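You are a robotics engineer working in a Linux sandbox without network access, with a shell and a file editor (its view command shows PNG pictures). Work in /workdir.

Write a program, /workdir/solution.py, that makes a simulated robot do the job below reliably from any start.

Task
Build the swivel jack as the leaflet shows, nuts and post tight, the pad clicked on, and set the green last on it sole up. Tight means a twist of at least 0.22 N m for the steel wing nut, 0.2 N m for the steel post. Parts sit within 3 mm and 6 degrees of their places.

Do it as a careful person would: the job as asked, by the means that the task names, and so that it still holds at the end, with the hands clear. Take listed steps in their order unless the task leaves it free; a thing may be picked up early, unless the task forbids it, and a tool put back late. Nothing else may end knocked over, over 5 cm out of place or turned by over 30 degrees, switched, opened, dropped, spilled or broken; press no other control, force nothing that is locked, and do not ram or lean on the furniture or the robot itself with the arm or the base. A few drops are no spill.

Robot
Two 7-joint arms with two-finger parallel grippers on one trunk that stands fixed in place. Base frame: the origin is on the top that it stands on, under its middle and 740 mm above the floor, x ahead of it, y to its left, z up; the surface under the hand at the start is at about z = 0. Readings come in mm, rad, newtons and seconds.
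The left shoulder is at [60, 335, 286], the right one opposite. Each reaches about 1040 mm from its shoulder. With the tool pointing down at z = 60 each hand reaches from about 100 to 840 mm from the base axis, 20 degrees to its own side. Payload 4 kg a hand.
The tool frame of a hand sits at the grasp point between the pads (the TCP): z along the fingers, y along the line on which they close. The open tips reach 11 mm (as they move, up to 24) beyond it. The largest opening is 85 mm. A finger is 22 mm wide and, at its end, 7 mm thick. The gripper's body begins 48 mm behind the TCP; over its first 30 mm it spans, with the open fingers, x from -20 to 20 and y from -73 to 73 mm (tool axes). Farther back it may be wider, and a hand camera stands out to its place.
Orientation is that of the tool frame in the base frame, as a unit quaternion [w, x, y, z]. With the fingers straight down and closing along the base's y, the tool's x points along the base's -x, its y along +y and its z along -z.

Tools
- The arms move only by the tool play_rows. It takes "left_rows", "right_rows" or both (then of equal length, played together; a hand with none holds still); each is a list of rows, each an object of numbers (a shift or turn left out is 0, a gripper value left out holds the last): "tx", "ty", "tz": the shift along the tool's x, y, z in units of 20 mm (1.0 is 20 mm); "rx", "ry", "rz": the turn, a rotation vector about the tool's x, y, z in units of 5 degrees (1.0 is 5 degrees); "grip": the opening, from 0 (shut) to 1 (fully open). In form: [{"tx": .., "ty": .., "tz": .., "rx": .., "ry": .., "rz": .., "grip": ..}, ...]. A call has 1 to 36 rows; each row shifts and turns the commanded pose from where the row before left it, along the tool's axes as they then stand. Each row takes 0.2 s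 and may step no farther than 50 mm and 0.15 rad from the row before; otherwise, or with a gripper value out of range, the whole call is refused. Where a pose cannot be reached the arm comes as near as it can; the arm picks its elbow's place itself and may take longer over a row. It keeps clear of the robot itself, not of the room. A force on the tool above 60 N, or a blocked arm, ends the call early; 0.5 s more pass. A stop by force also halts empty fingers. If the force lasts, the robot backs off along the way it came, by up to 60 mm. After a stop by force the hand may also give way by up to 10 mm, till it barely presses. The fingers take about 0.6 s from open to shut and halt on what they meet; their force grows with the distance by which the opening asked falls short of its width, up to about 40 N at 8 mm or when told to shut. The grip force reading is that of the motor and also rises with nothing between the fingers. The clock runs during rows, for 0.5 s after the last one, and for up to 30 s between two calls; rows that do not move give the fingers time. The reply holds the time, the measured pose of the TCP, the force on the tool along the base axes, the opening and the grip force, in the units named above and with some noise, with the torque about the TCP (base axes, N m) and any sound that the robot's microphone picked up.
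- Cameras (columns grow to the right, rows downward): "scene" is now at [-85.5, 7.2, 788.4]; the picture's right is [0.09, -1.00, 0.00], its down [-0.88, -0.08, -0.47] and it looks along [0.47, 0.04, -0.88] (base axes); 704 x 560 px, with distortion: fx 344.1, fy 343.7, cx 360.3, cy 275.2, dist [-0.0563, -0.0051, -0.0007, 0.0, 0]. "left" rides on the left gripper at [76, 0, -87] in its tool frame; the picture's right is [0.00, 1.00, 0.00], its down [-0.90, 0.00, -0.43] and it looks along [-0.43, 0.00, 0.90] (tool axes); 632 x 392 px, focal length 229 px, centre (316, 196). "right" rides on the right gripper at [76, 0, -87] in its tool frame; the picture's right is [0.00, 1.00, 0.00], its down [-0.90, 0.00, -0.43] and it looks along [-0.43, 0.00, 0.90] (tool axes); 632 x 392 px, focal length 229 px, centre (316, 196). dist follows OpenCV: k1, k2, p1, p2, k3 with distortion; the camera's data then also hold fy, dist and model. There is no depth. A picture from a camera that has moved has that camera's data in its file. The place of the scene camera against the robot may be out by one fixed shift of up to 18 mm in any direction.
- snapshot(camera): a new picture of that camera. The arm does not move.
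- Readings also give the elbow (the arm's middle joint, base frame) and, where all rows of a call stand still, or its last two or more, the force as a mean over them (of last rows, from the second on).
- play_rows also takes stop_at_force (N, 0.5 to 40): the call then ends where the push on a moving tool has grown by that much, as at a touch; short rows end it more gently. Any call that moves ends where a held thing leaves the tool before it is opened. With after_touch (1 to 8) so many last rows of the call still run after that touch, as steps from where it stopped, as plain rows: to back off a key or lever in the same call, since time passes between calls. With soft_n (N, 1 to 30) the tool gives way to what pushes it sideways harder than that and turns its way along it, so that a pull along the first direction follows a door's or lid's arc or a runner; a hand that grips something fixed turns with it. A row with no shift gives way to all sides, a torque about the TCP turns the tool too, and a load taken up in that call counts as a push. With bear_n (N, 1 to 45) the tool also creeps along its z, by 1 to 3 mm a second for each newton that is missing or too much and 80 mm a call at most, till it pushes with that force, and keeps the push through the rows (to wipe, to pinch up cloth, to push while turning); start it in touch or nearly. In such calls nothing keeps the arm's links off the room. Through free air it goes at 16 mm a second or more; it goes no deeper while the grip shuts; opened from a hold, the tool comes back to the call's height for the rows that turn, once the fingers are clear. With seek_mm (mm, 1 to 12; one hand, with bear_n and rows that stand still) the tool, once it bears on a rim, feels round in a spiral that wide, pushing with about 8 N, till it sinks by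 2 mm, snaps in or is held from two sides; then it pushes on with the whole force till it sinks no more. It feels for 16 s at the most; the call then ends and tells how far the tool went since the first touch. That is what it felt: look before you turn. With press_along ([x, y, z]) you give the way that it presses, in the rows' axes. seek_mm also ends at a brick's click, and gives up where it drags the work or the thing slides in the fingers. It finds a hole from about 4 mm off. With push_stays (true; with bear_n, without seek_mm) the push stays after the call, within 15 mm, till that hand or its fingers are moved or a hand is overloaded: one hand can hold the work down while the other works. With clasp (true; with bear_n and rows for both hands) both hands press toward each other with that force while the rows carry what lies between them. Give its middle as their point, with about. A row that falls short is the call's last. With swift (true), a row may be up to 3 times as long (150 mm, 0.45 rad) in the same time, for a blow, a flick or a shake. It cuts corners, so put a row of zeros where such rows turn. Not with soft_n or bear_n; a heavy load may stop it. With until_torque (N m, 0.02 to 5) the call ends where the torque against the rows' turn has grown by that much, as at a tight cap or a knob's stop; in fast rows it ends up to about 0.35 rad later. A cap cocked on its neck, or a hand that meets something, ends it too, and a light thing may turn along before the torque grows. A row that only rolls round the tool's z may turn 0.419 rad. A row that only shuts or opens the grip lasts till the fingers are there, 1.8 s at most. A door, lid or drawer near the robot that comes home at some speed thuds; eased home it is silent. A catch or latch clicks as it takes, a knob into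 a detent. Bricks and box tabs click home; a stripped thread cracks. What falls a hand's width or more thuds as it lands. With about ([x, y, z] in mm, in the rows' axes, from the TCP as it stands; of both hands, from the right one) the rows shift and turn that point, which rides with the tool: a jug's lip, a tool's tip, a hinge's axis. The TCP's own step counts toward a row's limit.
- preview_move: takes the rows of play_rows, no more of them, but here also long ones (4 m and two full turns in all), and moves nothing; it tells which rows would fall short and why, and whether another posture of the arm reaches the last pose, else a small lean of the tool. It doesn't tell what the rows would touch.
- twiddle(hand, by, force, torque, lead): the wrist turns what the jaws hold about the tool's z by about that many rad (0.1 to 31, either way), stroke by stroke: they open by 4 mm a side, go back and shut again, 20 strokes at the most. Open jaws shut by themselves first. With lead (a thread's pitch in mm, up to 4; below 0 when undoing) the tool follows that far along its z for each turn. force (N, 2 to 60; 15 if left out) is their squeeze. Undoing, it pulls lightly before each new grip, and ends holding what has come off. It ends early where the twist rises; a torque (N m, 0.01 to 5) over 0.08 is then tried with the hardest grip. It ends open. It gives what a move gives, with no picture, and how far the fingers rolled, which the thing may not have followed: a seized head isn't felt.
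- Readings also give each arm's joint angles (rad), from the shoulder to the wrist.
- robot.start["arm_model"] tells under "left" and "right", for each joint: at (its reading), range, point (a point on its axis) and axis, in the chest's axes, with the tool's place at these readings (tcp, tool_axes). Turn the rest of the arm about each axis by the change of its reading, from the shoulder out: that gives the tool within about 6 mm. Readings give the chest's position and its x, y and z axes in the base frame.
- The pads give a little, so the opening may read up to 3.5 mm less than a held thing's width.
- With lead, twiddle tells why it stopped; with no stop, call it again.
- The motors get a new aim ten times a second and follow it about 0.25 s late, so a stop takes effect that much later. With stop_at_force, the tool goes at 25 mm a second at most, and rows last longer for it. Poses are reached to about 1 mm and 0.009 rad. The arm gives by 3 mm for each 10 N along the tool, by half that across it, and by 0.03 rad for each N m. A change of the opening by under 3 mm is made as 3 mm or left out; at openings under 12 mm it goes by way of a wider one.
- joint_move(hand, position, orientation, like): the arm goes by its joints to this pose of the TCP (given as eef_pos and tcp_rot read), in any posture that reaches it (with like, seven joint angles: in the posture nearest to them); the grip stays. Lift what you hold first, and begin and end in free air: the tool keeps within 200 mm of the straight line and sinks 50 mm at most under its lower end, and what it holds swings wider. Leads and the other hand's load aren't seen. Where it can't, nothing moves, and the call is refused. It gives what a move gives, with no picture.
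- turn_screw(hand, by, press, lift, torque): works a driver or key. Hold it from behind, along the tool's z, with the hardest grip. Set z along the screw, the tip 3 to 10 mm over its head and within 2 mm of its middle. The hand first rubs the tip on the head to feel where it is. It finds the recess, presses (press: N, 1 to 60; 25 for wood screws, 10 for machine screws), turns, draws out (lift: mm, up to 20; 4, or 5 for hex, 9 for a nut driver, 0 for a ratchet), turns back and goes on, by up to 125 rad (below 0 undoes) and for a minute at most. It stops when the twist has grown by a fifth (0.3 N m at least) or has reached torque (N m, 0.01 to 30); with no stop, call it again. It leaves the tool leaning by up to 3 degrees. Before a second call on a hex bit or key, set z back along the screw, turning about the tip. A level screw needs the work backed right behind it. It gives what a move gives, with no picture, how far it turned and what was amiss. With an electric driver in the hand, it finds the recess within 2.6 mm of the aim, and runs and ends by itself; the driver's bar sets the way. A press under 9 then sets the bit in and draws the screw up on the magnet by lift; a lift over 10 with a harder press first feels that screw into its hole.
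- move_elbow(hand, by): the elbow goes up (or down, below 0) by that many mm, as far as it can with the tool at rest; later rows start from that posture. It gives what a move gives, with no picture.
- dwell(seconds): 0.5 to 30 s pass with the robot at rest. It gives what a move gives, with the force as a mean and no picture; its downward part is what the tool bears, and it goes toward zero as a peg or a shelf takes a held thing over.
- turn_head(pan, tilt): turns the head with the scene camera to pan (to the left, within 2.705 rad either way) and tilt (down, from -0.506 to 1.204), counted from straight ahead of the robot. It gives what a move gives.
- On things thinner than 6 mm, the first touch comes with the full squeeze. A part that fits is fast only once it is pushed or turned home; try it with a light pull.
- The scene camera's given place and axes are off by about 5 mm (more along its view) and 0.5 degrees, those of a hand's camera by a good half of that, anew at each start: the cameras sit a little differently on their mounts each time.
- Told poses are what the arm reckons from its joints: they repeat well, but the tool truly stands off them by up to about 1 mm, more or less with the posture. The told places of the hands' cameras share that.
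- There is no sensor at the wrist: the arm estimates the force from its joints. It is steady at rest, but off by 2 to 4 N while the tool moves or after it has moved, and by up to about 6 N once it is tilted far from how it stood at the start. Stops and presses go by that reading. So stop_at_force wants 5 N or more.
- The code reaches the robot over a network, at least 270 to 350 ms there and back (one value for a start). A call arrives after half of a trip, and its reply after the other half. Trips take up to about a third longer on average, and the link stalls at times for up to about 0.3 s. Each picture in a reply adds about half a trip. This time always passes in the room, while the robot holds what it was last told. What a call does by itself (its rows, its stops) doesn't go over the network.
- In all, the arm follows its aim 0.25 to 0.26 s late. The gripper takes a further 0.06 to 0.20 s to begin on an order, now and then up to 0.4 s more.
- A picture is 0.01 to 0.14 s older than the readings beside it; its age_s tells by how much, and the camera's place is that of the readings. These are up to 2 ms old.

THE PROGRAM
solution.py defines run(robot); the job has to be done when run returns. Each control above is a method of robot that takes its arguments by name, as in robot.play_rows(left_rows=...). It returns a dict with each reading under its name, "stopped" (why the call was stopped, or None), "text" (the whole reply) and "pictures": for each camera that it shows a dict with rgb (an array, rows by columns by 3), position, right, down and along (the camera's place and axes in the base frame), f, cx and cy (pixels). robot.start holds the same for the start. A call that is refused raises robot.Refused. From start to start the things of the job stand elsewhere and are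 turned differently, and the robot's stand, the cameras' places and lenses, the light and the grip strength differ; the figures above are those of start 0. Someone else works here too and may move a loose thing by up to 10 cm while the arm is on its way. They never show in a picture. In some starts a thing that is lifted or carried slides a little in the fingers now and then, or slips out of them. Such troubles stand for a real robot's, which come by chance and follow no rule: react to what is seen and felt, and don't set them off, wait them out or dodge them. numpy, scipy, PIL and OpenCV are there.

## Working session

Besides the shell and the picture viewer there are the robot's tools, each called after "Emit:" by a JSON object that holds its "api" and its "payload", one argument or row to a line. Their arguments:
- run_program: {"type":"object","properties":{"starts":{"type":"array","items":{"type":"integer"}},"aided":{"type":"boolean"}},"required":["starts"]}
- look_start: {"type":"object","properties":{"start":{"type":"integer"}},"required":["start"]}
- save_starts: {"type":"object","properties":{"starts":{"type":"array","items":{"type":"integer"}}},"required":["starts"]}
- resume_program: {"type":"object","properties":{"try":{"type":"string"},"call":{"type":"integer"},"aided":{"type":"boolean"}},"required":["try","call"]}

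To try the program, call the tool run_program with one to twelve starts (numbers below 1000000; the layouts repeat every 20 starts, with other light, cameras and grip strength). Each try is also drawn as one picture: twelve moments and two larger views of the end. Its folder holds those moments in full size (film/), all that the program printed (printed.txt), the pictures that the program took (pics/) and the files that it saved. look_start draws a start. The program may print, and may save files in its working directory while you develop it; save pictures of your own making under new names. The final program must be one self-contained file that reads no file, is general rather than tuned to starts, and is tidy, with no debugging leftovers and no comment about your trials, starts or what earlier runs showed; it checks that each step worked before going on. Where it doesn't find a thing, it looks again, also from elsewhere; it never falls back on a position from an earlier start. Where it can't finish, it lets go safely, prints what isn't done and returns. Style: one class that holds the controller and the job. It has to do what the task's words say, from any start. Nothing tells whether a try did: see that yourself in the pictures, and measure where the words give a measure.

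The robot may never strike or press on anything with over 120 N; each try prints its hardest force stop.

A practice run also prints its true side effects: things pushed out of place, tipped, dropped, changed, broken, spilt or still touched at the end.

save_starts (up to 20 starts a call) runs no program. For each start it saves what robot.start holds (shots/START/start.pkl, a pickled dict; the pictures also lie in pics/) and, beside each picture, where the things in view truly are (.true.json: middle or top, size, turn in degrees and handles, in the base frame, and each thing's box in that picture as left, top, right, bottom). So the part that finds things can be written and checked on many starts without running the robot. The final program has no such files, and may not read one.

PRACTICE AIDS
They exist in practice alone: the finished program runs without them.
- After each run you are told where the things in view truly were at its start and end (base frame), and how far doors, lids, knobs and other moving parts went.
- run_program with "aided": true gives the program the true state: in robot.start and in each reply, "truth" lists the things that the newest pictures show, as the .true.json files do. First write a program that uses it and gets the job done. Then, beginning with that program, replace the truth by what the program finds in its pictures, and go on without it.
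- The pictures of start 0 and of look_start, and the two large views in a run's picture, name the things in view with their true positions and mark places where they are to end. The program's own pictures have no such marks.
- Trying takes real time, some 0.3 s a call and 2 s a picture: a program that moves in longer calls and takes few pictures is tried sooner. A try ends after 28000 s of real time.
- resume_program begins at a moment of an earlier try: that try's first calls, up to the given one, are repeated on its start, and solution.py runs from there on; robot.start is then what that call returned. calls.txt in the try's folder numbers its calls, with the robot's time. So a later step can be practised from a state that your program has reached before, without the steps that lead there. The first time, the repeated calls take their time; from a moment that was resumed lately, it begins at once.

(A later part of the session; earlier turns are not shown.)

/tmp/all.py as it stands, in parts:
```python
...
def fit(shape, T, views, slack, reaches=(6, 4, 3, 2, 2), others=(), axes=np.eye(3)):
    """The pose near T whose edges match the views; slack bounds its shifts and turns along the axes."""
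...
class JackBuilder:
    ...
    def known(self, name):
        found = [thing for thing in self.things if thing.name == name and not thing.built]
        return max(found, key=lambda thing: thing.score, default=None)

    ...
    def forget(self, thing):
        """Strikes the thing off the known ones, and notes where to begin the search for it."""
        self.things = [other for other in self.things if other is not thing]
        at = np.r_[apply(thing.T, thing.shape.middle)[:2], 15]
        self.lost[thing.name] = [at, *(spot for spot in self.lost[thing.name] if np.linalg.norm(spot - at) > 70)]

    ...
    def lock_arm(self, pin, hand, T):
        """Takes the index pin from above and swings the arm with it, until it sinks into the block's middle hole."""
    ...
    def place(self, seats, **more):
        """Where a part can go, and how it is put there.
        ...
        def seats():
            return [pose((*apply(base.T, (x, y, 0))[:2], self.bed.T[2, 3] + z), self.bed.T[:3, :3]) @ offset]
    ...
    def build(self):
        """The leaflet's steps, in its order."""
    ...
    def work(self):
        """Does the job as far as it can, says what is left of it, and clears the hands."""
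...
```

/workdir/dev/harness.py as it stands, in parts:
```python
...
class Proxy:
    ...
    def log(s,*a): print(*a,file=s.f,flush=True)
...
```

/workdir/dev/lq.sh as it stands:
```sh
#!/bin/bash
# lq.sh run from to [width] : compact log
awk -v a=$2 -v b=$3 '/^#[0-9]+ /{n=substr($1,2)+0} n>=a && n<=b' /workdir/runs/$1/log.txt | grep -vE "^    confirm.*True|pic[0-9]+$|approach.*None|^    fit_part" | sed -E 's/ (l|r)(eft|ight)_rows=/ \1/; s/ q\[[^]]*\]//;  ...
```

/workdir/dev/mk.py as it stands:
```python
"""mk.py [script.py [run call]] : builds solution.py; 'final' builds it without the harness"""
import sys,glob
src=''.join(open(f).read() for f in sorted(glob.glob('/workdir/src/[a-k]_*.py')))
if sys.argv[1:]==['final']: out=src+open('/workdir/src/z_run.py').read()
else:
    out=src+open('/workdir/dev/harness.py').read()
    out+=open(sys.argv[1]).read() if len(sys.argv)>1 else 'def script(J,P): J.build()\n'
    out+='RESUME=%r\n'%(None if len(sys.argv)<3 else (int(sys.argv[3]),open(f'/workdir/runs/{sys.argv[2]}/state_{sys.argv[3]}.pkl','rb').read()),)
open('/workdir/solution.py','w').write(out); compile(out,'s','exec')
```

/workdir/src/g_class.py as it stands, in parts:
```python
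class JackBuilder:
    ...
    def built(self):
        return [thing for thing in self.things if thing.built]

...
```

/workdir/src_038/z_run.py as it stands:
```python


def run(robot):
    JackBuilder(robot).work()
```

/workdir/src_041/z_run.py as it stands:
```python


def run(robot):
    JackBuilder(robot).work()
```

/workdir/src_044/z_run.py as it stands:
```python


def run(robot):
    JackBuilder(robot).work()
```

```bash
cd /workdir; cat dev/s_full.py; python3 dev/mk.py dev/s_full.py; (timeout 550 python3 dev/fake.py /workdir/states/state_1.pkl 1 2>&1 | tail -5); dev/lq.sh 044_start180 429 460 170; ls runs/044_start180/ | head -30; sed -n 440,448p runs/044_start180/calls.txt | cut -c1-200
```

```text
def script(J,P):
    P.log("layout",layout(P)); build=J.build
    def traced():
        try: build()
        except Exception: P.log(traceback.format_exc()); raise
    J.build=traced; J.work()
layout 1
missing ['brass pin']
adding brass pin
The jack is built and the last sits on it.
The pad was pressed down, but not heard to click.
 refit_bed [0.3 0.1 0. ] yaw-0.01 sup0.65 True
 refit collar [-0.2 -0.2 0. ] sup0.50
 seated <collar [250.9 132.9 63.8 -0.1] s0.54> right [250.8 133. 63.8 -0.1] -> True 
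===== fit_part collar done at call 429 t 874.1
#431 t878 r9 p[484.1,-179.0,124.5] F[0.5,2.7,-0.6] Mz-0.08 w84.8 stops so far: 1
 approach <index pin [484. -179.4 0. -3.5] s0.50> . -> <plan right.6 at[484. -179.4 60.3] lean0 slant0 open36> 
#434 t884 r14 sf=9 p[483.7,-179.3,60.6] F[-2.1,1.9,1.1] Mz0.02 w36.0 stops so far: 1
#435 t886 r1 p[483.8,-179.2,61.0] F[-2.0,2.0,1.5] Mz0.02 w17.5 stops so far: 1
 held index pin w17.5 in_hand [-0.1 0.5 34.6] seems [0.5 -0. -0.8] turn -0.5
#437 t888 r8 sf=14 p[483.5,-179.3,100.7] F[-2.1,2.6,0.4] Mz0.06 w17.5 stops so far: 1
 take -> True 
#439 t892 r13 p[251.3,46.0,161.1] F[0.1,2.2,-0.5] Mz-0.04 w17.5 stops so far: 1
 regard index pin still [0.4 -0.4 -0.4] turn -1.1 sup 0.60
 refit_bed [0.1 0.2 0.1] yaw-0.01 sup0.65 True
 refit swivel arm [-0.3 0.2 -0. ] sup0.49
#441 t894 r3 p[252.3,45.8,127.3] F[-1.5,4.1,-0.9] Mz-0.03 w17.5 stops so far: 1
#442 t897 r8 sf=6 p[250.9,45.9,114.8] F[-1.3,1.8,0.6] Mz0.1 w17.5 stops so far: 1
 lower h=20.3 of 30 off(tool) [-0.7 0. ]
 start_in right . [251.5 45.7 94.5 -173.8 46.8 0.1] -> True 
#443 t898 r1 p[250.5,45.1,114.1] F[0.1,-0.1,0.4] Mz-0.01 w26.8 stops so far: 2,the hardest at 60 N r1 the force on the tool passed its limit at 60 N (the readings are fro
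#444 t900 r3 p[250.4,46.2,170.3] F[0.3,2.7,-3.1] Mz-0.13 w26.5 stops so far: 2,the hardest at 60 N
#446 t904 r16 p[250.4,45.7,171.2] F[-0.8,0.9,-1.1] Mz-0.24 w85.2 stops so far: 2,the hardest at 60 N
 refit_bed [-0.2 0.5 -0.1] yaw0.22 sup0.65 True
 refit swivel arm [-0.5 ] sup0.25
#448 t908 c1 r12 sf=9 p[242.3,47.1,115.8] F[-0.7,3.1,2.0] Mz0.07 w45.2 stops so far: 2,the hardest at 60 N
#449 t910 r1 p[242.4,47.5,116.3] F[-0.6,3.9,2.5] Mz0.04 w15.5 stops so far: 2,the hardest at 60 N
#450 t912 r10 sf=9 p[250.7,49.8,108.1] F[-1.0,6.2,2.1] Mz-0.06 w15.5 stops so far: 2,the hardest at 60 N r10 FORCE
#451 t914 r1 p[250.7,49.9,108.3] F[-0.4,2.2,1.5] Mz-0.07 w30.0 stops so far: 2,the hardest at 60 N
#452 t916 r4 p[250.6,47.0,168.8] F[-0.1,0.5,-0.7] Mz-0.02 w30.0 stops so far: 2,the hardest at 60 N
 refit_bed [0.1 0.2 0.1] yaw-0.00 sup0.63 True
 refit index pin [0. -0.1 0. ] sup0.13
#455 t919 r2 p[250.7,60.2,168.4] F[-1.5,2.3,-0.4] Mz-0.03 w85.2 stops so far: 2,the hardest at 60 N
 refit_bed [0.1 0.4 -0.1] yaw0.02 sup0.63 True
 refit index pin [0. 0. -0.] sup0.07
 seated <index pin [251.1 46.7 33.8 -89.7] s0.50> right [250.8 46.1 33.9 -89.8] -> False 
#458 t925 r23 p[332.4,-639.8,289.9] F[-1.9,2.9,-1.0] Mz-0.01 w85.2 stops so far: 2,the hardest at 60 N
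#460 t931 l18 p[243.0,47.6,172.2] F[0.6,-0.6,-1.5] Mz-0.01 w85.2 stops so far: 2,the hardest at 60 N
calls.txt
film
film.png
log.txt
pics
printed.txt
replies.pkl
solution.py
state_111.pkl
state_137.pkl
state_244.pkl
state_368.pkl
state_389.pkl
state_410.pkl
state_429.pkl
state_53.pkl
state_562.pkl
state_636.pkl
state_663.pkl
state_686.pkl
state_69.pkl
state_85.pkl
state_887.pkl
440 892.5 s snapshot
441 894.2 s play_rows
442 896.7 s play_rows
443 898.0 s play_rows
444 899.5 s play_rows
445 899.9 s preview_move
446 903.9 s play_rows
447 904.2 s snapshot
448 908.2 s play_rows
```

```bash
cd /workdir; cat > dev/s_r180.py <<'EOF'
def script(J,P):
    P.n=444; J.survey=lambda: None; fit=J.fit_part; done=list(J.built()); first=[True]
    def fit_part(name,place):
        t=next((t for t in done if t.name==name),None)
        if t is not None:
            done[:]=[x for x in done if x is not t]; return t
        if name=='index pin' and first.pop():
            pin=J.known(name); pin.T=place.seats()[0]
            if J.lock_arm(pin,'right',place.seats()[0]): return pin
            J.forget(pin)
        if name=='post': raise RuntimeError('test over')
        return fit(name,place)
    J.fit_part=fit_part; build=J.build
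    def traced():
        try: build()
        except Exception: P.log(traceback.format_exc()); raise
    J.build=traced; J.work()
EOF
python3 dev/mk.py dev/s_r180.py 044_start180 429
```

```text
(no output)
```

Emit:
{"api": "resume_program", "payload": {
  "try": "044_start180",
  "call": 444,
  "aided": false
}}

```text
start 180: the program ran to its end; ended at 1135 s after 76 calls; force stops 1, the hardest at 60 N; side effects: none; picture: runs/045_start180/film.png
truly, at the start (base frame, mm): spindle foot middle [253.0, 258.0, 40.0], turned -90.0 degrees; steel washer middle [223.0, 435.0, 22.0], turned -90.0 degrees; steel washer middle [273.0, 435.0, 22.0], turned -90.0 degrees; index block middle [284.0, 389.0, 25.0], turned 85.0 degrees; brass bearing ring middle [174.0, -301.0, 16.0], turned -48.0 degrees; swivel arm middle [398.0, 169.0, 63.0], turned 105.0 degrees; black collar middle [276.0, -253.0, 16.0], turned 170.0 degrees; brass last pin middle [438.0, -127.0, 33.0], turned -90.0 degrees; red index pin middle [484.0, -180.0, 26.0], turned 165.0 degrees; long toe sleeve middle [491.0, -234.0, 29.0], turned 31.0 degrees; yellow spacer middle [233.0, -118.0, 17.0], turned -162.0 degrees; yellow spacer middle [334.0, -100.0, 17.0], turned -7.0 degrees; toe saddle middle [447.0, -74.0, 23.0], turned -14.0 degrees; green last middle [441.0, 410.0, 66.0], turned 121.0 degrees; steel wing nut middle [184.0, -101.0, 21.0], turned 176.0 degrees; steel wing nut middle [342.0, -334.0, 21.0], turned -126.0 degrees
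truly, at the end (base frame, mm): spindle foot middle [251.0, 133.0, 52.0], turned -90.0 degrees; index block middle [251.0, 46.0, 37.0], turned 90.0 degrees; swivel arm middle [251.0, 66.0, 101.0], turned -90.0 degrees; black collar middle [251.0, 133.0, 68.0], turned 163.0 degrees; brass last pin middle [438.0, -127.0, 33.0], turned -90.0 degrees; red index pin middle [252.0, 46.0, 60.0], turned 170.0 degrees; long toe sleeve middle [491.0, -234.0, 29.0], turned 31.0 degrees; yellow spacer middle [233.0, -118.0, 17.0], turned -162.0 degrees; yellow spacer middle [334.0, -100.0, 17.0], turned -7.0 degrees; toe saddle middle [447.0, -74.0, 23.0], turned -14.0 degrees; green last middle [441.0, 410.0, 66.0], turned 121.0 degrees; steel wing nut middle [303.0, 134.0, 48.0], turned 114.0 degrees; steel wing nut middle [197.0, 134.0, 48.0], turned 88.0 degrees; steel post middle [129.0, -88.0, 14.0], turned -47.0 degrees; rubber toe pad middle [419.0, -251.0, 18.0], turned 120.0 degrees; far heel margin middle [342.0, -823.0, 186.0], turned to 74.5 degrees (shut 0.0, open 80.0)
truly, parts that move: far heel margin turns from 0 (shut) to 80 (open) degrees: 74.5 at the start, 74.5 to 74.5 on the way, 74.5 at the end
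Stopped because test over. Not fitted: last, saddle, pad, spacer, brass pin, sleeve, post.
```

```bash
cd /workdir; dev/lq.sh 045_start180 444 530 150; python3 dev/mk.py dev/s_full.py; cp -r src src_046
```

```text
#446 t904 r16 p[251.5,44.6,171.2] F[-0.4,1.1,-1.7] Mz-0.11 w85.2 stops so far: 2,the hardest at 60 N
 refit_bed [0. 0.6 -0. ] yaw0.20 sup0.63 True
#448 t906 r1 p[251.6,44.7,171.1] F[-0.6,0.6,-0.4] Mz-0.08 w20.8 stops so far: 2,the hardest at 60 N
#449 t909 r9 p[251.4,137.3,118.9] F[-1.9,1.7,-0.9] Mz-0.13 w20.8 stops so far: 2,the hardest at 60 N
#450 t912 r12 sf=12 p[250.9,137.5,111.2] F[-0.8,2.0,0.7] Mz-0.11 w20.8 stops so far: 2,the hardest at 60 N r9 FORCE
 lower h=23.2 of 28 off(tool) [-0.1 0.1]
#451 t914 r3 bear_n=25 p[251.3,138.0,110.9] F[-1.9,-3.7,24.4] Mz-0.11 w18.5 stops so far: 2,the hardest at 60 N
#452 t917 r3 bear_n=25 seek_mm=3 p[251.8,137.2,111.0] F[0.1,2.2,0.5] Mz0.06 w21.2 the right tool went since the first touch: [0.6,-1.2,0.4] stops so f
#453 t934 r3 bear_n=25 seek_mm=5 p[243.5,138.9,111.0] F[1.9,0.6,6.7] Mz-0.02 w20.8 the right tool went since the first touch: [-8.4,1.3,0.5] stops so 
#454 t936 r3 p[249.1,137.0,145.9] F[0.0,1.8,-1.5] Mz-0.02 w20.8 stops so far: 2,the hardest at 60 N
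#455 t938 r1 p[249.1,137.0,145.5] F[-0.2,1.9,-1.5] Mz-0.03 w85.2 stops so far: 2,the hardest at 60 N
 press_hub <swivel arm [250.8 133.5 49.8 -89.6] s0.47> right [250.8 133.5 49.8 -89.6] -> False 
#457 t939 r3 p[250.7,45.2,170.3] F[0.0,1.9,-0.3] Mz-0.09 w85.2 stops so far: 2,the hardest at 60 N
 refit_bed [0.1 0.3 0. ] yaw0.01 sup0.66 True
 refit swivel arm [-0. -0.1 0. ] sup0.26
#459 t943 r11 sf=9 p[250.4,46.2,114.9] F[-1.6,2.9,0.3] Mz-0.08 w45.2 stops so far: 2,the hardest at 60 N
#460 t945 r1 p[250.5,46.5,115.4] F[-0.9,3.1,1.9] Mz-0.14 w0.0 stops so far: 2,the hardest at 60 N
#461 t946 r1 p[250.5,46.4,115.2] F[-1.1,2.7,0.6] Mz-0.13 w44.8 stops so far: 2,the hardest at 60 N
#462 t948 r5 sf=9 p[249.7,46.2,100.6] F[0.1,2.8,1.1] Mz-0.07 w44.8 stops so far: 2,the hardest at 60 N
#463 t949 r1 p[249.8,46.4,101.0] F[-0.2,3.0,-0.4] Mz-0.16 w18.0 stops so far: 2,the hardest at 60 N
#464 t951 r2 sf=9 p[249.9,46.6,100.5] F[-0.2,2.6,3.2] Mz-0.15 w18.0 stops so far: 2,the hardest at 60 N
#465 t952 r1 p[249.9,46.4,99.0] F[-0.2,2.4,-0.1] Mz0.04 w45.5 stops so far: 2,the hardest at 60 N
#466 t954 r4 p[250.2,46.8,169.7] F[-0.4,2.7,-2.6] Mz-0.03 w45.5 stops so far: 2,the hardest at 60 N
 refit_bed [-0.1 0.1 0. ] yaw-0.00 sup0.64 True
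 refit index pin [-2.5 ] sup0.15
#469 t956 r2 p[250.9,60.5,167.1] F[-1.4,1.6,0.3] Mz-0.01 w85.2 stops so far: 2,the hardest at 60 N
 refit_bed [-0.1 0.2 0. ] yaw0.03 sup0.65 True
 refit index pin [0.1 0.1 -0. ] sup0.17
 seated <index pin [248.5 46.7 33.8 -91.3] s0.43> right [251.1 46.3 33.8 -89.8] -> True 
 lock_arm <index pin [248.5 46.7 33.8 -91.3] s0.43> right [251.3 45. 33.8 -90. ] -> True 
#472 t959 r8 p[238.5,121.8,166.4] F[-1.1,0.2,-0.4] Mz-0.17 w85.2 stops so far: 2,the hardest at 60 N
 spot -> None <collar [111.8 45.4 0. -2.1] s0.47>
#475 t970 r23 p[158.3,72.3,90.0] F[0.2,2.5,0.5] Mz-0.02 w85.2 stops so far: 2,the hardest at 60 N
#478 t980 r3 p[117.5,49.4,91.9] F[0.6,5.0,-1.2] Mz0.26 w85.2 stops so far: 2,the hardest at 60 N
 approach <collar [111.5 45.6 -0. -5.6] s0.39> . -> <plan right c4.2 at[118.3 49.6 27.5] lean36 slant36 open49.4> 
#481 t988 r14 sf=9 p[118.2,48.9,27.5] F[0.4,4.4,0.6] Mz0.42 w49.2 stops so far: 2,the hardest at 60 N
#482 t989 r1 p[118.3,48.9,27.7] F[0.5,4.2,0.7] Mz0.42 w31.2 stops so far: 2,the hardest at 60 N
 held collar w31.2 in_hand [-7.6 0.5 23.4] seems [0.5 0. -0.7] turn 0.5
#484 t992 r8 sf=14 p[117.7,49.7,67.2] F[1.1,3.0,-1.9] Mz0.22 w31.2 stops so far: 2,the hardest at 60 N
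 take -> True 
#485 t995 move_elbow hand=right by=86.44370248771068 p[117.6,49.5,67.0] F[-0.2,4.2,-3.2] Mz0.27 w31.2 stops so far: 2,the hardest at 60 N
#487 t997 r5 p[259.7,133.1,144.1] F[-0.8,4.5,-0.2] Mz0.37 w31.2 stops so far: 2,the hardest at 60 N
 regard collar still [-0.3 -0.2 0.7] turn -0.7 sup 0.42
 refit_bed [0.1 -0.5 0.1] yaw0.00 sup0.64 True
 refit spindle foot [0.1 -0.2 -0. ] sup0.40
#489 t999 r3 p[258.4,132.8,114.8] F[-0.5,0.8,7.9] Mz0.17 w31.2 stops so far: 2,the hardest at 60 N
#490 t1002 r11 sf=9 p[259.6,133.0,113.3] F[0.6,3.2,0.1] Mz0.25 w31.2 stops so far: 2,the hardest at 60 N r8 FORCE
 lower h=22.0 of 17 off(tool) [12.2 -0. ]
#491 t1003 r1 p[258.3,133.0,115.6] F[0.5,4.8,-3.4] Mz0.35 w31.2 stops so far: 2,the hardest at 60 N
#492 t1020 r3 bear_n=14 seek_mm=4 p[262.8,132.7,113.4] F[-0.8,4.0,6.5] Mz0.24 w31.2 the right tool went since the first touch: [4.2,-0.3,-0.1] stops s
#493 t1021 r1 p[263.1,131.8,113.2] F[-0.7,3.1,4.3] Mz0.13 w31.2 stops so far: 2,the hardest at 60 N
#494 t1038 r3 bear_n=14 seek_mm=6 p[267.9,128.0,112.3] F[0.6,2.7,8.8] Mz0.54 w31.2 the right tool went since the first touch: [4.8,-3.6,-0.8] stops so
 slide_in right . [258.5 133.2 91.3 0.3 -144. 0.1] -> False 
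#495 t1041 r7 sf=14 p[267.4,128.0,140.8] F[1.5,4.1,-2.2] Mz0.24 w31.2 stops so far: 2,the hardest at 60 N
 shun right [258.5 133.2 91.3 0.3 -144. 0.1] -> None 
#497 t1043 r4 p[256.6,130.2,143.2] F[1.4,4.1,-2.4] Mz0.28 w31.2 stops so far: 2,the hardest at 60 N
 regard collar still [1.8 -0.2 -1.3] turn 2.8 sup 0.47
 refit_bed [0.2 0.2 -0. ] yaw-0.03 sup0.65 True
 refit spindle foot [0. 0.2 0. ] sup0.39
#499 t1045 r3 p[257.3,130.6,113.7] F[0.9,2.7,7.1] Mz0.25 w31.2 stops so far: 2,the hardest at 60 N
#500 t1048 r10 sf=9 p[257.4,130.5,112.9] F[0.2,1.9,1.5] Mz0.23 w31.2 stops so far: 2,the hardest at 60 N r6 FORCE
 lower h=21.6 of 17 off(tool) [13. 0.6]
#501 t1048 r1 p[256.9,130.1,113.7] F[-0.7,1.5,1.0] Mz-0.04 w31.2 stops so far: 2,the hardest at 60 N
#502 t1066 r3 bear_n=14 seek_mm=4 p[259.8,126.6,112.2] F[3.1,3.9,7.8] Mz0.2 w31.2 the right tool went since the first touch: [2.2,-3.7,-0.7] stops so 
#503 t1067 r1 p[259.0,125.8,112.0] F[2.2,4.5,2.1] Mz0.13 w31.2 stops so far: 2,the hardest at 60 N
#504 t1084 r3 bear_n=14 seek_mm=6 p[264.9,125.7,111.6] F[-0.9,4.6,6.3] Mz0.1 w31.2 the right tool went since the first touch: [5.7,-0.1,-0.4] stops so
 slide_in right . [257.5 129.9 91.3 -37.2 -139.9 -12.1] -> False 
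#505 t1087 r7 sf=14 p[264.1,124.5,139.5] F[2.0,4.3,-3.6] Mz0.34 w31.2 stops so far: 2,the hardest at 60 N
 shun right [257.5 129.9 91.3 -37.2 -139.9 -12.1] -> None 
#507 t1089 r4 p[254.4,125.6,141.9] F[2.5,2.2,-0.5] Mz0.12 w31.2 stops so far: 2,the hardest at 60 N
 regard collar still [1.8 -0.5 -1.8] turn 1.1 sup 0.48
 refit_bed [-0.2 -0.3 0.1] yaw0.01 sup0.66 True
 refit spindle foot [-0. 0.1 -0. ] sup0.39
#509 t1091 r3 p[254.8,126.3,112.5] F[-0.8,2.6,4.8] Mz-0.02 w31.2 stops so far: 2,the hardest at 60 N
#510 t1094 r10 sf=9 p[254.9,126.2,111.2] F[-0.7,2.3,1.1] Mz-0.2 w31.2 stops so far: 2,the hardest at 60 N r7 FORCE
 lower h=19.8 of 17 off(tool) [10.8 0. ]
#511 t1095 r1 p[255.0,126.4,113.2] F[-1.4,2.3,-2.7] Mz-0.07 w31.2 stops so far: 2,the hardest at 60 N
#512 t1105 r3 bear_n=14 seek_mm=4 p[252.0,130.0,102.0] F[-1.2,2.2,1.5] Mz0.01 w31.2 the right tool went since the first touch: [-2.9,3.5,-9.0] stops s
#513 t1106 r1 p[252.0,129.9,104.2] F[-1.0,3.4,0.0] Mz0.02 w31.2 stops so far: 2,the hardest at 60 N
#514 t1122 r3 bear_n=14 seek_mm=6 p[254.3,126.9,89.8] F[0.9,2.6,-0.4] Mz0.09 w30.8 the right tool went since the first touch: [2.3,-3.2,-12.4] stops s
 slide_in right . [254.4 127.1 91.4 -72.9 -127.6 -23.7] -> True 
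#515 t1124 r1 p[254.2,127.0,89.7] F[0.1,2.8,-1.1] Mz0.13 w40.0 stops so far: 2,the hardest at 60 N
#516 t1125 r4 p[254.4,126.9,151.9] F[0.0,3.3,-2.3] Mz0.03 w40.0 stops so far: 2,the hardest at 60 N
 refit_bed [0.1 0.1 -0. ] yaw-0.04 sup0.65 True
 refit collar [-0.2 0.2 0. ] sup0.37
 seated <collar [250.9 134.2 64. -90.6] s0.39> right [250.9 133.9 64. -90.5] -> True 
===== fit_part collar done at call 517 t 1125.2
Traceback (most recent call last):
 File "solution.py",line 2453,in traced
 try: build()
 ~~~~~^^
 File "solution.py",line 2324,in build
 post = self.fit_part("post",self.place_on(self.thread_tip(foot,0,0,SPINDLE_TOP),0,0,58,8,**screwed))
 File "solution.py",line 2449,in fit_part
 if name=='post': raise RuntimeError('test over')
 ^^^^^^^^^^^^^^^^^^^^^^^^^^^^^^^
RuntimeError: test over

#519 t1132 r27 p[333.3,-640.2,290.2] F[-1.2,3.7,0.4] Mz-0.11 w40.0 stops so far: 2,the hardest at 60 N
#520 t1135 move_elbow hand=right by=29.894542866481487 p[333.5,-639.7,290.6] F[-0.6,4.2,0.0] Mz0.03 w40.0 stops so far: 2,the hardest at 60 N
end 520 cpu 18.551616642
```

Emit:
{"api": "run_program", "payload": {
  "starts": [181,183,184,187,189,191,196,197,199,200],
  "aided": false
}}

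```text
start 181: the program ran to its end; ended at 1388 s after 667 calls; force stops 0; side effects: none; picture: runs/046_start181/film.png
truly, at the start (base frame, mm): spindle foot middle [253.0, 408.0, 40.0], turned -90.0 degrees; steel washer middle [223.0, 585.0, 22.0], turned -90.0 degrees; index block middle [191.0, 535.0, 25.0], turned 109.0 degrees; brass bearing ring middle [189.0, -191.0, 16.0], turned 155.0 degrees; swivel arm middle [415.0, 213.0, 63.0], turned 93.0 degrees; black collar middle [171.0, -39.0, 16.0], turned -178.0 degrees; brass last pin middle [438.0, 23.0, 33.0], turned -90.0 degrees; red index pin middle [384.0, -153.0, 21.0], turned 61.0 degrees; long toe sleeve middle [404.0, -23.0, 41.0], turned 28.0 degrees; yellow spacer middle [253.0, -52.0, 17.0], turned -32.0 degrees; yellow spacer middle [20.0, 110.0, 5.0], turned -37.0 degrees; toe saddle middle [416.0, -83.0, 23.0], turned 39.0 degrees; green last middle [469.0, 516.0, 66.0], turned -14.0 degrees; steel wing nut middle [288.0, -167.0, 21.0], turned 27.0 degrees; steel wing nut middle [309.0, -3.0, 21.0], turned -1.0 degrees; steel post middle [256.0, 17.0, 26.0], turned -29.0 degrees
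truly, at the end (base frame, mm): spindle foot middle [250.0, 283.0, 52.0], turned -90.0 degrees; steel washer middle [304.0, 283.0, 36.0], turned -91.0 degrees; steel washer middle [198.0, 283.0, 36.0], turned -110.0 degrees; index block middle [250.0, 195.0, 37.0], turned 90.0 degrees; brass bearing ring middle [250.0, 283.0, 46.0], turned -85.0 degrees; swivel arm middle [251.0, 216.0, 101.0], turned -90.0 degrees; black collar middle [250.0, 284.0, 68.0], turned -178.0 degrees; brass last pin middle [250.0, 283.0, 107.0], turned -150.0 degrees; red index pin middle [251.0, 196.0, 60.0], turned 71.0 degrees; long toe sleeve middle [251.0, 144.0, 93.0], turned 26.0 degrees; green last middle [249.0, 218.0, 154.0], turned -90.0 degrees; steel wing nut middle [198.0, 283.0, 48.0], turned 177.0 degrees; steel wing nut middle [304.0, 283.0, 48.0], turned 42.0 degrees; steel post middle [250.0, 283.0, 86.0], turned -10.0 degrees; far heel margin middle [342.0, -673.0, 186.0], turned to 74.5 degrees (shut 0.0, open 80.0); near heel margin middle [283.0, -673.0, 186.0], turned to 77.1 degrees (shut 0.0, open 80.0)
truly, parts that move: far heel margin turns from 0 (shut) to 80 (open) degrees: 74.5 at the start, 74.5 to 74.5 on the way, 74.5 at the end; near heel margin turns from 0 (shut) to 80 (open) degrees: 77.1 at the start, 77.1 to 77.1 on the way, 77.1 at the end
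The jack is built and the last sits on it.

start 183: the program ran to its end; ended at 1547 s after 725 calls; force stops 0; side effects: none; picture: runs/046_start183/film.png
truly, at the start (base frame, mm): spindle foot middle [303.0, 308.0, 40.0], turned -90.0 degrees; steel washer middle [273.0, 485.0, 22.0], turned -90.0 degrees; steel washer middle [323.0, 485.0, 22.0], turned -90.0 degrees; index block middle [203.0, 499.0, 22.0], turned -42.0 degrees; brass bearing ring middle [125.0, -200.0, 4.0], turned -74.0 degrees; swivel arm middle [433.0, 155.0, 63.0], turned 77.0 degrees; black collar middle [384.0, -256.0, 16.0], turned 90.0 degrees; brass last pin middle [488.0, -77.0, 33.0], turned -90.0 degrees; red index pin middle [519.0, -160.0, 21.0], turned 169.0 degrees; long toe sleeve middle [472.0, -351.0, 10.0], turned 176.0 degrees; yellow spacer middle [387.0, -183.0, 17.0], turned 138.0 degrees; yellow spacer middle [112.0, 39.0, 5.0], turned -146.0 degrees; toe saddle middle [502.0, -245.0, 23.0], turned -29.0 degrees; green last middle [502.0, 475.0, 66.0], turned -54.0 degrees; steel wing nut middle [230.0, -98.0, 21.0], turned 16.0 degrees; steel wing nut middle [238.0, -157.0, 21.0], turned 98.0 degrees
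truly, at the end (base frame, mm): spindle foot middle [300.0, 183.0, 52.0], turned -90.0 degrees; steel washer middle [354.0, 183.0, 36.0], turned -90.0 degrees; steel washer middle [248.0, 184.0, 36.0], turned -90.0 degrees; index block middle [300.0, 95.0, 37.0], turned -90.0 degrees; brass bearing ring middle [301.0, 183.0, 46.0], turned -74.0 degrees; swivel arm middle [300.0, 116.0, 101.0], turned -90.0 degrees; black collar middle [300.0, 184.0, 68.0], turned 90.0 degrees; brass last pin middle [300.0, 184.0, 107.0], turned -73.0 degrees; red index pin middle [301.0, 95.0, 60.0], turned 52.0 degrees; long toe sleeve middle [300.0, 44.0, 93.0], turned -127.0 degrees; green last middle [300.0, 119.0, 154.0], turned -90.0 degrees; steel wing nut middle [353.0, 183.0, 48.0], turned -142.0 degrees; steel wing nut middle [247.0, 183.0, 48.0], turned 114.0 degrees; steel post middle [300.0, 183.0, 86.0], turned -92.0 degrees; near heel margin middle [333.0, -773.0, 186.0], turned to 77.1 degrees (shut 0.0, open 80.0); far heel margin middle [392.0, -773.0, 186.0], turned to 74.5 degrees (shut 0.0, open 80.0)
truly, parts that move: near heel margin turns from 0 (shut) to 80 (open) degrees: 77.1 at the start, 77.1 to 77.1 on the way, 77.1 at the end; far heel margin turns from 0 (shut) to 80 (open) degrees: 74.5 at the start, 74.5 to 74.5 on the way, 74.5 at the end
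The jack is built and the last sits on it.

start 184: the program ran to its end; ended at 1590 s after 763 calls; force stops 0; side effects: none; picture: runs/046_start184/film.png
truly, at the start (base frame, mm): spindle foot middle [253.0, 358.0, 40.0], turned -90.0 degrees; steel washer middle [223.0, 535.0, 22.0], turned -90.0 degrees; steel washer middle [273.0, 535.0, 22.0], turned -90.0 degrees; index block middle [185.0, 457.0, 25.0], turned 72.0 degrees; brass bearing ring middle [73.0, -210.0, 4.0], turned -42.0 degrees; swivel arm middle [416.0, 91.0, 63.0], turned 121.0 degrees; black collar middle [273.0, -222.0, 16.0], turned -90.0 degrees; brass last pin middle [438.0, -27.0, 33.0], turned -90.0 degrees; red index pin middle [483.0, -160.0, 15.0], turned 86.0 degrees; long toe sleeve middle [530.0, -80.0, 10.0], turned -91.0 degrees; yellow spacer middle [130.0, -112.0, 5.0], turned 125.0 degrees; yellow spacer middle [157.0, -28.0, 11.0], turned -140.0 degrees; toe saddle middle [348.0, -81.0, 23.0], turned -138.0 degrees; green last middle [409.0, 427.0, 66.0], turned -90.0 degrees; steel wing nut middle [228.0, -29.0, 20.0], turned -39.0 degrees; steel wing nut middle [274.0, -86.0, 20.0], turned 166.0 degrees
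truly, at the end (base frame, mm): spindle foot middle [251.0, 233.0, 52.0], turned -90.0 degrees; steel washer middle [303.0, 233.0, 36.0], turned -91.0 degrees; steel washer middle [197.0, 233.0, 36.0], turned -164.0 degrees; index block middle [250.0, 145.0, 37.0], turned -90.0 degrees; brass bearing ring middle [250.0, 233.0, 46.0], turned -72.0 degrees; swivel arm middle [251.0, 166.0, 101.0], turned -90.0 degrees; black collar middle [251.0, 234.0, 68.0], turned -90.0 degrees; brass last pin middle [251.0, 233.0, 107.0], turned -89.0 degrees; red index pin middle [251.0, 146.0, 60.0], turned -11.0 degrees; long toe sleeve middle [250.0, 93.0, 93.0], turned -36.0 degrees; green last middle [250.0, 169.0, 154.0], turned -90.0 degrees; steel wing nut middle [304.0, 233.0, 48.0], turned -88.0 degrees; steel wing nut middle [198.0, 233.0, 48.0], turned -124.0 degrees; steel post middle [251.0, 233.0, 86.0], turned 108.0 degrees; far heel margin middle [342.0, -723.0, 186.0], turned to 74.5 degrees (shut 0.0, open 80.0); near heel margin middle [283.0, -723.0, 186.0], turned to 77.1 degrees (shut 0.0, open 80.0)
truly, parts that move: far heel margin turns from 0 (shut) to 80 (open) degrees: 74.5 at the start, 74.5 to 74.5 on the way, 74.5 at the end; near heel margin turns from 0 (shut) to 80 (open) degrees: 77.1 at the start, 77.1 to 77.1 on the way, 77.1 at the end
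The jack is built and the last sits on it.

start 187: the program ran to its end; ended at 1530 s after 738 calls; force stops 0; side effects: none; picture: runs/046_start187/film.png
truly, at the start (base frame, mm): spindle foot middle [303.0, 308.0, 40.0], turned -90.0 degrees; steel washer middle [273.0, 485.0, 22.0], turned -90.0 degrees; steel washer middle [323.0, 485.0, 22.0], turned -90.0 degrees; index block middle [294.0, 551.0, 20.0], turned -111.0 degrees; brass bearing ring middle [219.0, -253.0, 16.0], turned -170.0 degrees; swivel arm middle [472.0, 150.0, 63.0], turned -97.0 degrees; black collar middle [339.0, -246.0, 16.0], turned 148.0 degrees; brass last pin middle [488.0, -77.0, 33.0], turned -90.0 degrees; red index pin middle [415.0, 4.0, 21.0], turned 166.0 degrees; long toe sleeve middle [430.0, -115.0, 41.0], turned -136.0 degrees; yellow spacer middle [344.0, -39.0, 17.0], turned -4.0 degrees; yellow spacer middle [204.0, -63.0, 5.0], turned -145.0 degrees; toe saddle middle [486.0, -265.0, 23.0], turned -35.0 degrees; green last middle [424.0, 480.0, 66.0], turned 93.0 degrees; steel wing nut middle [156.0, -126.0, 8.0], turned -112.0 degrees; steel wing nut middle [265.0, -58.0, 20.0], turned 36.0 degrees
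truly, at the end (base frame, mm): spindle foot middle [301.0, 183.0, 52.0], turned -90.0 degrees; steel washer middle [354.0, 183.0, 36.0], turned -90.0 degrees; steel washer middle [248.0, 183.0, 36.0], turned -96.0 degrees; index block middle [302.0, 95.0, 37.0], turned -90.0 degrees; brass bearing ring middle [301.0, 183.0, 46.0], turned -171.0 degrees; swivel arm middle [301.0, 115.0, 101.0], turned -90.0 degrees; black collar middle [301.0, 183.0, 68.0], turned 149.0 degrees; brass last pin middle [301.0, 183.0, 107.0], turned -90.0 degrees; red index pin middle [301.0, 95.0, 60.0], turned 10.0 degrees; long toe sleeve middle [301.0, 43.0, 93.0], turned -135.0 degrees; yellow spacer middle [302.0, 43.0, 127.0], turned -4.0 degrees; yellow spacer middle [302.0, 43.0, 137.0], turned -145.0 degrees; green last middle [301.0, 119.0, 154.0], turned -90.0 degrees; steel wing nut middle [354.0, 183.0, 48.0], turned 131.0 degrees; steel wing nut middle [248.0, 183.0, 48.0], turned 103.0 degrees; steel post middle [301.0, 183.0, 86.0], turned 39.0 degrees
The jack is built and the last sits on it.

start 189: the program ran to its end; ended at 1562 s after 733 calls; force stops 0; side effects: none; picture: runs/046_start189/film.png
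truly, at the start (base frame, mm): spindle foot middle [253.0, 258.0, 40.0], turned -90.0 degrees; steel washer middle [223.0, 435.0, 22.0], turned -90.0 degrees; steel washer middle [273.0, 435.0, 22.0], turned -90.0 degrees; index block middle [246.0, 476.0, 25.0], turned 83.0 degrees; brass bearing ring middle [177.0, -299.0, 16.0], turned -169.0 degrees; swivel arm middle [405.0, 150.0, 63.0], turned -98.0 degrees; black collar middle [98.0, -205.0, 4.0], turned -60.0 degrees; brass last pin middle [438.0, -127.0, 33.0], turned -90.0 degrees; red index pin middle [465.0, -225.0, 21.0], turned 45.0 degrees; long toe sleeve middle [440.0, -82.0, 41.0], turned 67.0 degrees; yellow spacer middle [178.0, -113.0, 17.0], turned -95.0 degrees; yellow spacer middle [161.0, -211.0, 13.0], turned 103.0 degrees; toe saddle middle [444.0, -312.0, 23.0], turned -56.0 degrees; green last middle [456.0, 440.0, 66.0], turned 134.0 degrees; steel wing nut middle [313.0, -310.0, 21.0], turned -155.0 degrees; steel wing nut middle [279.0, -247.0, 21.0], turned -169.0 degrees
truly, at the end (base frame, mm): spindle foot middle [251.0, 132.0, 52.0], turned -90.0 degrees; steel washer middle [303.0, 132.0, 36.0], turned -90.0 degrees; steel washer middle [198.0, 132.0, 36.0], turned -89.0 degrees; index block middle [251.0, 44.0, 37.0], turned 90.0 degrees; brass bearing ring middle [251.0, 132.0, 46.0], turned 146.0 degrees; swivel arm middle [251.0, 65.0, 101.0], turned -90.0 degrees; black collar middle [252.0, 132.0, 68.0], turned -46.0 degrees; brass last pin middle [251.0, 132.0, 107.0], turned -91.0 degrees; red index pin middle [251.0, 45.0, 60.0], turned 97.0 degrees; long toe sleeve middle [251.0, -8.0, 93.0], turned 66.0 degrees; green last middle [250.0, 67.0, 154.0], turned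 -90.0 degrees; steel wing nut middle [304.0, 133.0, 48.0], turned 116.0 degrees; steel wing nut middle [198.0, 133.0, 48.0], turned -125.0 degrees; steel post middle [251.0, 132.0, 86.0], turned 125.0 degrees; far heel margin middle [342.0, -823.0, 186.0], turned to 74.5 degrees (shut 0.0, open 80.0); near heel margin middle [283.0, -823.0, 186.0], turned to 77.1 degrees (shut 0.0, open 80.0)
truly, parts that move: far heel margin turns from 0 (shut) to 80 (open) degrees: 74.5 at the start, 74.5 to 74.5 on the way, 74.5 at the end; near heel margin turns from 0 (shut) to 80 (open) degrees: 77.1 at the start, 77.1 to 77.1 on the way, 77.1 at the end
The jack is built and the last sits on it.

start 191: the program ran to its end; ended at 1418 s after 702 calls; force stops 0; side effects: none; picture: runs/046_start191/film.png
truly, at the start (base frame, mm): spindle foot middle [253.0, 408.0, 40.0], turned -90.0 degrees; steel washer middle [223.0, 585.0, 22.0], turned -90.0 degrees; steel washer middle [273.0, 585.0, 22.0], turned -90.0 degrees; brass bearing ring middle [207.0, -194.0, 16.0], turned 108.0 degrees; swivel arm middle [421.0, 134.0, 63.0], turned 107.0 degrees; black collar middle [252.0, -128.0, 16.0], turned -101.0 degrees; brass last pin middle [438.0, 23.0, 33.0], turned -90.0 degrees; red index pin middle [454.0, -164.0, 21.0], turned -12.0 degrees; long toe sleeve middle [402.0, -6.0, 41.0], turned -30.0 degrees; yellow spacer middle [303.0, -77.0, 17.0], turned 126.0 degrees; yellow spacer middle [169.0, -22.0, 17.0], turned -103.0 degrees; toe saddle middle [439.0, -229.0, 16.0], turned 125.0 degrees; green last middle [475.0, 531.0, 66.0], turned 2.0 degrees; steel wing nut middle [210.0, 35.0, 21.0], turned 135.0 degrees; steel wing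 nut middle [239.0, -13.0, 21.0], turned 2.0 degrees; steel post middle [146.0, 41.0, 14.0], turned 146.0 degrees
truly, at the end (base frame, mm): spindle foot middle [251.0, 283.0, 52.0], turned -90.0 degrees; steel washer middle [198.0, 283.0, 36.0], turned -91.0 degrees; steel washer middle [304.0, 283.0, 36.0], turned -90.0 degrees; index block middle [251.0, 195.0, 37.0], turned -90.0 degrees; brass bearing ring middle [251.0, 283.0, 46.0], turned -133.0 degrees; swivel arm middle [252.0, 216.0, 101.0], turned -90.0 degrees; black collar middle [251.0, 284.0, 68.0], turned -101.0 degrees; brass last pin middle [251.0, 283.0, 107.0], turned -150.0 degrees; red index pin middle [251.0, 196.0, 60.0], turned 111.0 degrees; long toe sleeve middle [252.0, 144.0, 93.0], turned -30.0 degrees; green last middle [250.0, 217.0, 154.0], turned -90.0 degrees; steel wing nut middle [304.0, 283.0, 48.0], turned 40.0 degrees; steel wing nut middle [198.0, 283.0, 48.0], turned -18.0 degrees; steel post middle [251.0, 283.0, 86.0], turned 148.0 degrees; far heel margin middle [342.0, -673.0, 186.0], turned to 74.5 degrees (shut 0.0, open 80.0); near heel margin middle [283.0, -673.0, 186.0], turned to 77.1 degrees (shut 0.0, open 80.0)
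truly, parts that move: far heel margin turns from 0 (shut) to 80 (open) degrees: 74.5 at the start, 74.5 to 74.5 on the way, 74.5 at the end; near heel margin turns from 0 (shut) to 80 (open) degrees: 77.1 at the start, 77.1 to 77.1 on the way, 77.1 at the end
The jack is built and the last sits on it.

start 196: the program ran to its end; ended at 1511 s after 732 calls; force stops 0; side effects: none; picture: runs/046_start196/film.png
truly, at the start (base frame, mm): spindle foot middle [303.0, 208.0, 40.0], turned -90.0 degrees; steel washer middle [273.0, 385.0, 22.0], turned -90.0 degrees; steel washer middle [323.0, 385.0, 22.0], turned -90.0 degrees; index block middle [240.0, 304.0, 25.0], turned 104.0 degrees; brass bearing ring middle [254.0, -392.0, 16.0], turned -118.0 degrees; swivel arm middle [477.0, -42.0, 63.0], turned -89.0 degrees; black collar middle [268.0, -216.0, 16.0], turned 105.0 degrees; brass last pin middle [488.0, -177.0, 33.0], turned -90.0 degrees; red index pin middle [420.0, -76.0, 21.0], turned -60.0 degrees; long toe sleeve middle [522.0, -271.0, 41.0], turned 90.0 degrees; yellow spacer middle [256.0, -159.0, 17.0], turned -165.0 degrees; yellow spacer middle [41.0, -96.0, 5.0], turned -56.0 degrees; toe saddle middle [462.0, -342.0, 23.0], turned 18.0 degrees; green last middle [478.0, 383.0, 66.0], turned 66.0 degrees; steel wing nut middle [185.0, -146.0, 9.0], turned -128.0 degrees; steel wing nut middle [339.0, -272.0, 21.0], turned 10.0 degrees
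truly, at the end (base frame, mm): spindle foot middle [301.0, 83.0, 52.0], turned -90.0 degrees; steel washer middle [248.0, 82.0, 36.0], turned -103.0 degrees; steel washer middle [353.0, 82.0, 36.0], turned -90.0 degrees; index block middle [301.0, -5.0, 37.0], turned 90.0 degrees; brass bearing ring middle [301.0, 83.0, 46.0], turned -118.0 degrees; swivel arm middle [302.0, 15.0, 101.0], turned -90.0 degrees; black collar middle [301.0, 82.0, 68.0], turned 104.0 degrees; brass last pin middle [301.0, 83.0, 107.0], turned -73.0 degrees; red index pin middle [302.0, -5.0, 60.0], turned -34.0 degrees; long toe sleeve middle [302.0, -57.0, 93.0], turned 85.0 degrees; yellow spacer middle [301.0, -57.0, 127.0], turned -165.0 degrees; green last middle [301.0, 19.0, 154.0], turned -90.0 degrees; steel wing nut middle [354.0, 83.0, 48.0], turned 117.0 degrees; steel wing nut middle [248.0, 83.0, 48.0], turned 40.0 degrees; steel post middle [301.0, 83.0, 86.0], turned 97.0 degrees; orange flannel middle [304.0, -541.0, 19.0], its own corners [[218.0, -545.0, 1.0], [312.0, -609.0, 2.0], [407.0, -542.0, 2.0], [241.0, -453.0, 5.0]], 30% lying open
The jack is built and the last sits on it.

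start 197: the program ran to its end; ended at 1497 s after 711 calls; force stops 0; side effects: none; picture: runs/046_start197/film.png
truly, at the start (base frame, mm): spindle foot middle [303.0, 358.0, 40.0], turned -90.0 degrees; steel washer middle [273.0, 535.0, 22.0], turned -90.0 degrees; steel washer middle [323.0, 535.0, 22.0], turned -90.0 degrees; index block middle [203.0, 487.0, 22.0], turned -43.0 degrees; brass bearing ring middle [91.0, -185.0, 4.0], turned 41.0 degrees; swivel arm middle [448.0, 165.0, 63.0], turned -90.0 degrees; black collar middle [338.0, -87.0, 16.0], turned 33.0 degrees; brass last pin middle [488.0, -27.0, 33.0], turned -90.0 degrees; red index pin middle [442.0, 0.0, 21.0], turned -105.0 degrees; long toe sleeve middle [400.0, 83.0, 41.0], turned -77.0 degrees; yellow spacer middle [187.0, -15.0, 5.0], turned -63.0 degrees; yellow spacer middle [125.0, -38.0, 5.0], turned 117.0 degrees; toe saddle middle [409.0, -163.0, 23.0], turned -134.0 degrees; green last middle [559.0, 498.0, 63.0], turned -46.0 degrees; steel wing nut middle [199.0, 84.0, 9.0], turned 69.0 degrees; steel wing nut middle [272.0, -75.0, 21.0], turned 156.0 degrees
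truly, at the end (base frame, mm): spindle foot middle [301.0, 233.0, 52.0], turned -90.0 degrees; steel washer middle [354.0, 233.0, 36.0], turned -90.0 degrees; steel washer middle [249.0, 233.0, 36.0], turned -89.0 degrees; index block middle [301.0, 145.0, 37.0], turned -90.0 degrees; brass bearing ring middle [301.0, 232.0, 46.0], turned 40.0 degrees; swivel arm middle [302.0, 165.0, 101.0], turned -90.0 degrees; black collar middle [301.0, 233.0, 68.0], turned 33.0 degrees; brass last pin middle [301.0, 233.0, 107.0], turned -90.0 degrees; red index pin middle [302.0, 144.0, 60.0], turned -57.0 degrees; long toe sleeve middle [303.0, 92.0, 93.0], turned -78.0 degrees; green last middle [300.0, 168.0, 154.0], turned -90.0 degrees; steel wing nut middle [354.0, 233.0, 48.0], turned 145.0 degrees; steel wing nut middle [248.0, 233.0, 48.0], turned -148.0 degrees; steel post middle [301.0, 233.0, 86.0], turned 92.0 degrees; near heel margin middle [333.0, -723.0, 186.0], turned to 77.1 degrees (shut 0.0, open 80.0); far heel margin middle [392.0, -723.0, 186.0], turned to 74.5 degrees (shut 0.0, open 80.0)
truly, parts that move: near heel margin turns from 0 (shut) to 80 (open) degrees: 77.1 at the start, 77.1 to 77.1 on the way, 77.1 at the end; far heel margin turns from 0 (shut) to 80 (open) degrees: 74.5 at the start, 74.5 to 74.5 on the way, 74.5 at the end
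The jack is built and the last sits on it.

start 199: the program ran to its end; ended at 521 s after 252 calls; force stops 0; side effects: none; picture: runs/046_start199/film.png
truly, at the start (base frame, mm): spindle foot middle [253.0, 358.0, 40.0], turned -90.0 degrees; steel washer middle [223.0, 535.0, 22.0], turned -90.0 degrees; steel washer middle [273.0, 535.0, 22.0], turned -90.0 degrees; index block middle [248.0, 453.0, 25.0], turned -90.0 degrees; brass bearing ring middle [216.0, -245.0, 16.0], turned 92.0 degrees; swivel arm middle [398.0, 165.0, 63.0], turned -90.0 degrees; black collar middle [285.0, -242.0, 16.0], turned -162.0 degrees; brass last pin middle [438.0, -27.0, 33.0], turned -90.0 degrees; red index pin middle [414.0, -125.0, 21.0], turned 36.0 degrees; long toe sleeve middle [377.0, -55.0, 41.0], turned 134.0 degrees; yellow spacer middle [193.0, -111.0, 17.0], turned -65.0 degrees; yellow spacer middle [338.0, -151.0, 17.0], turned 94.0 degrees; toe saddle middle [435.0, -222.0, 23.0], turned 166.0 degrees; green last middle [377.0, 428.0, 66.0], turned 91.0 degrees; steel wing nut middle [151.0, 44.0, 9.0], turned -69.0 degrees; steel wing nut middle [130.0, -6.0, 9.0], turned -177.0 degrees
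truly, at the end (base frame, mm): spindle foot middle [252.0, 233.0, 52.0], turned -90.0 degrees; steel washer middle [304.0, 233.0, 36.0], turned -90.0 degrees; steel washer middle [198.0, 233.0, 36.0], turned -113.0 degrees; index block middle [251.0, 145.0, 37.0], turned -90.0 degrees; brass bearing ring middle [216.0, -245.0, 16.0], turned 92.0 degrees; swivel arm middle [398.0, 166.0, 63.0], turned -90.0 degrees; black collar middle [285.0, -242.0, 16.0], turned -162.0 degrees; brass last pin middle [438.0, -27.0, 33.0], turned -90.0 degrees; red index pin middle [413.0, -126.0, 21.0], turned 36.0 degrees; long toe sleeve middle [377.0, -55.0, 41.0], turned 134.0 degrees; yellow spacer middle [193.0, -111.0, 17.0], turned -65.0 degrees; yellow spacer middle [338.0, -151.0, 17.0], turned 95.0 degrees; toe saddle middle [435.0, -222.0, 23.0], turned 166.0 degrees; green last middle [377.0, 428.0, 66.0], turned 91.0 degrees; steel wing nut middle [263.0, -134.0, 20.0], turned -68.0 degrees; steel wing nut middle [107.0, -4.0, 11.0], turned 165.0 degrees
Stopped because 'NoneType' object has no attribute 'shape'. Not fitted: last, swivel arm, saddle, pad, index pin, bearing ring, spacer, brass pin, collar, sleeve, post, wing nut.

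start 200: the program ran to its end; ended at 1470 s after 701 calls; force stops 0; side effects: none; picture: runs/046_start200/film.png
truly, at the start (base frame, mm): spindle foot middle [253.0, 258.0, 40.0], turned -90.0 degrees; steel washer middle [223.0, 435.0, 22.0], turned -90.0 degrees; steel washer middle [273.0, 435.0, 22.0], turned -90.0 degrees; index block middle [284.0, 389.0, 25.0], turned 85.0 degrees; brass bearing ring middle [174.0, -301.0, 16.0], turned -48.0 degrees; swivel arm middle [398.0, 169.0, 63.0], turned 105.0 degrees; black collar middle [276.0, -253.0, 16.0], turned 170.0 degrees; brass last pin middle [438.0, -127.0, 33.0], turned -90.0 degrees; red index pin middle [484.0, -180.0, 26.0], turned 165.0 degrees; long toe sleeve middle [491.0, -234.0, 29.0], turned 31.0 degrees; yellow spacer middle [233.0, -118.0, 17.0], turned -162.0 degrees; yellow spacer middle [334.0, -100.0, 17.0], turned -7.0 degrees; toe saddle middle [447.0, -74.0, 23.0], turned -14.0 degrees; green last middle [441.0, 410.0, 66.0], turned 121.0 degrees; steel wing nut middle [184.0, -101.0, 21.0], turned 176.0 degrees; steel wing nut middle [342.0, -334.0, 21.0], turned -126.0 degrees
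truly, at the end (base frame, mm): spindle foot middle [252.0, 133.0, 52.0], turned -90.0 degrees; steel washer middle [305.0, 133.0, 36.0], turned -90.0 degrees; steel washer middle [198.0, 133.0, 36.0], turned -89.0 degrees; index block middle [251.0, 45.0, 37.0], turned 90.0 degrees; brass bearing ring middle [252.0, 132.0, 46.0], turned -48.0 degrees; swivel arm middle [252.0, 65.0, 101.0], turned -90.0 degrees; black collar middle [252.0, 132.0, 68.0], turned 168.0 degrees; brass last pin middle [252.0, 133.0, 107.0], turned -92.0 degrees; red index pin middle [252.0, 45.0, 60.0], turned 171.0 degrees; long toe sleeve middle [252.0, -7.0, 93.0], turned 20.0 degrees; yellow spacer middle [252.0, -8.0, 127.0], turned -162.0 degrees; green last middle [251.0, 67.0, 154.0], turned -91.0 degrees; steel wing nut middle [304.0, 133.0, 48.0], turned 113.0 degrees; steel wing nut middle [198.0, 133.0, 48.0], turned 100.0 degrees; steel post middle [252.0, 133.0, 86.0], turned 2.0 degrees; far heel margin middle [342.0, -823.0, 186.0], turned to 74.5 degrees (shut 0.0, open 80.0)
truly, parts that move: far heel margin turns from 0 (shut) to 80 (open) degrees: 74.5 at the start, 74.5 to 74.5 on the way, 74.5 at the end
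The jack is built and the last sits on it.
```

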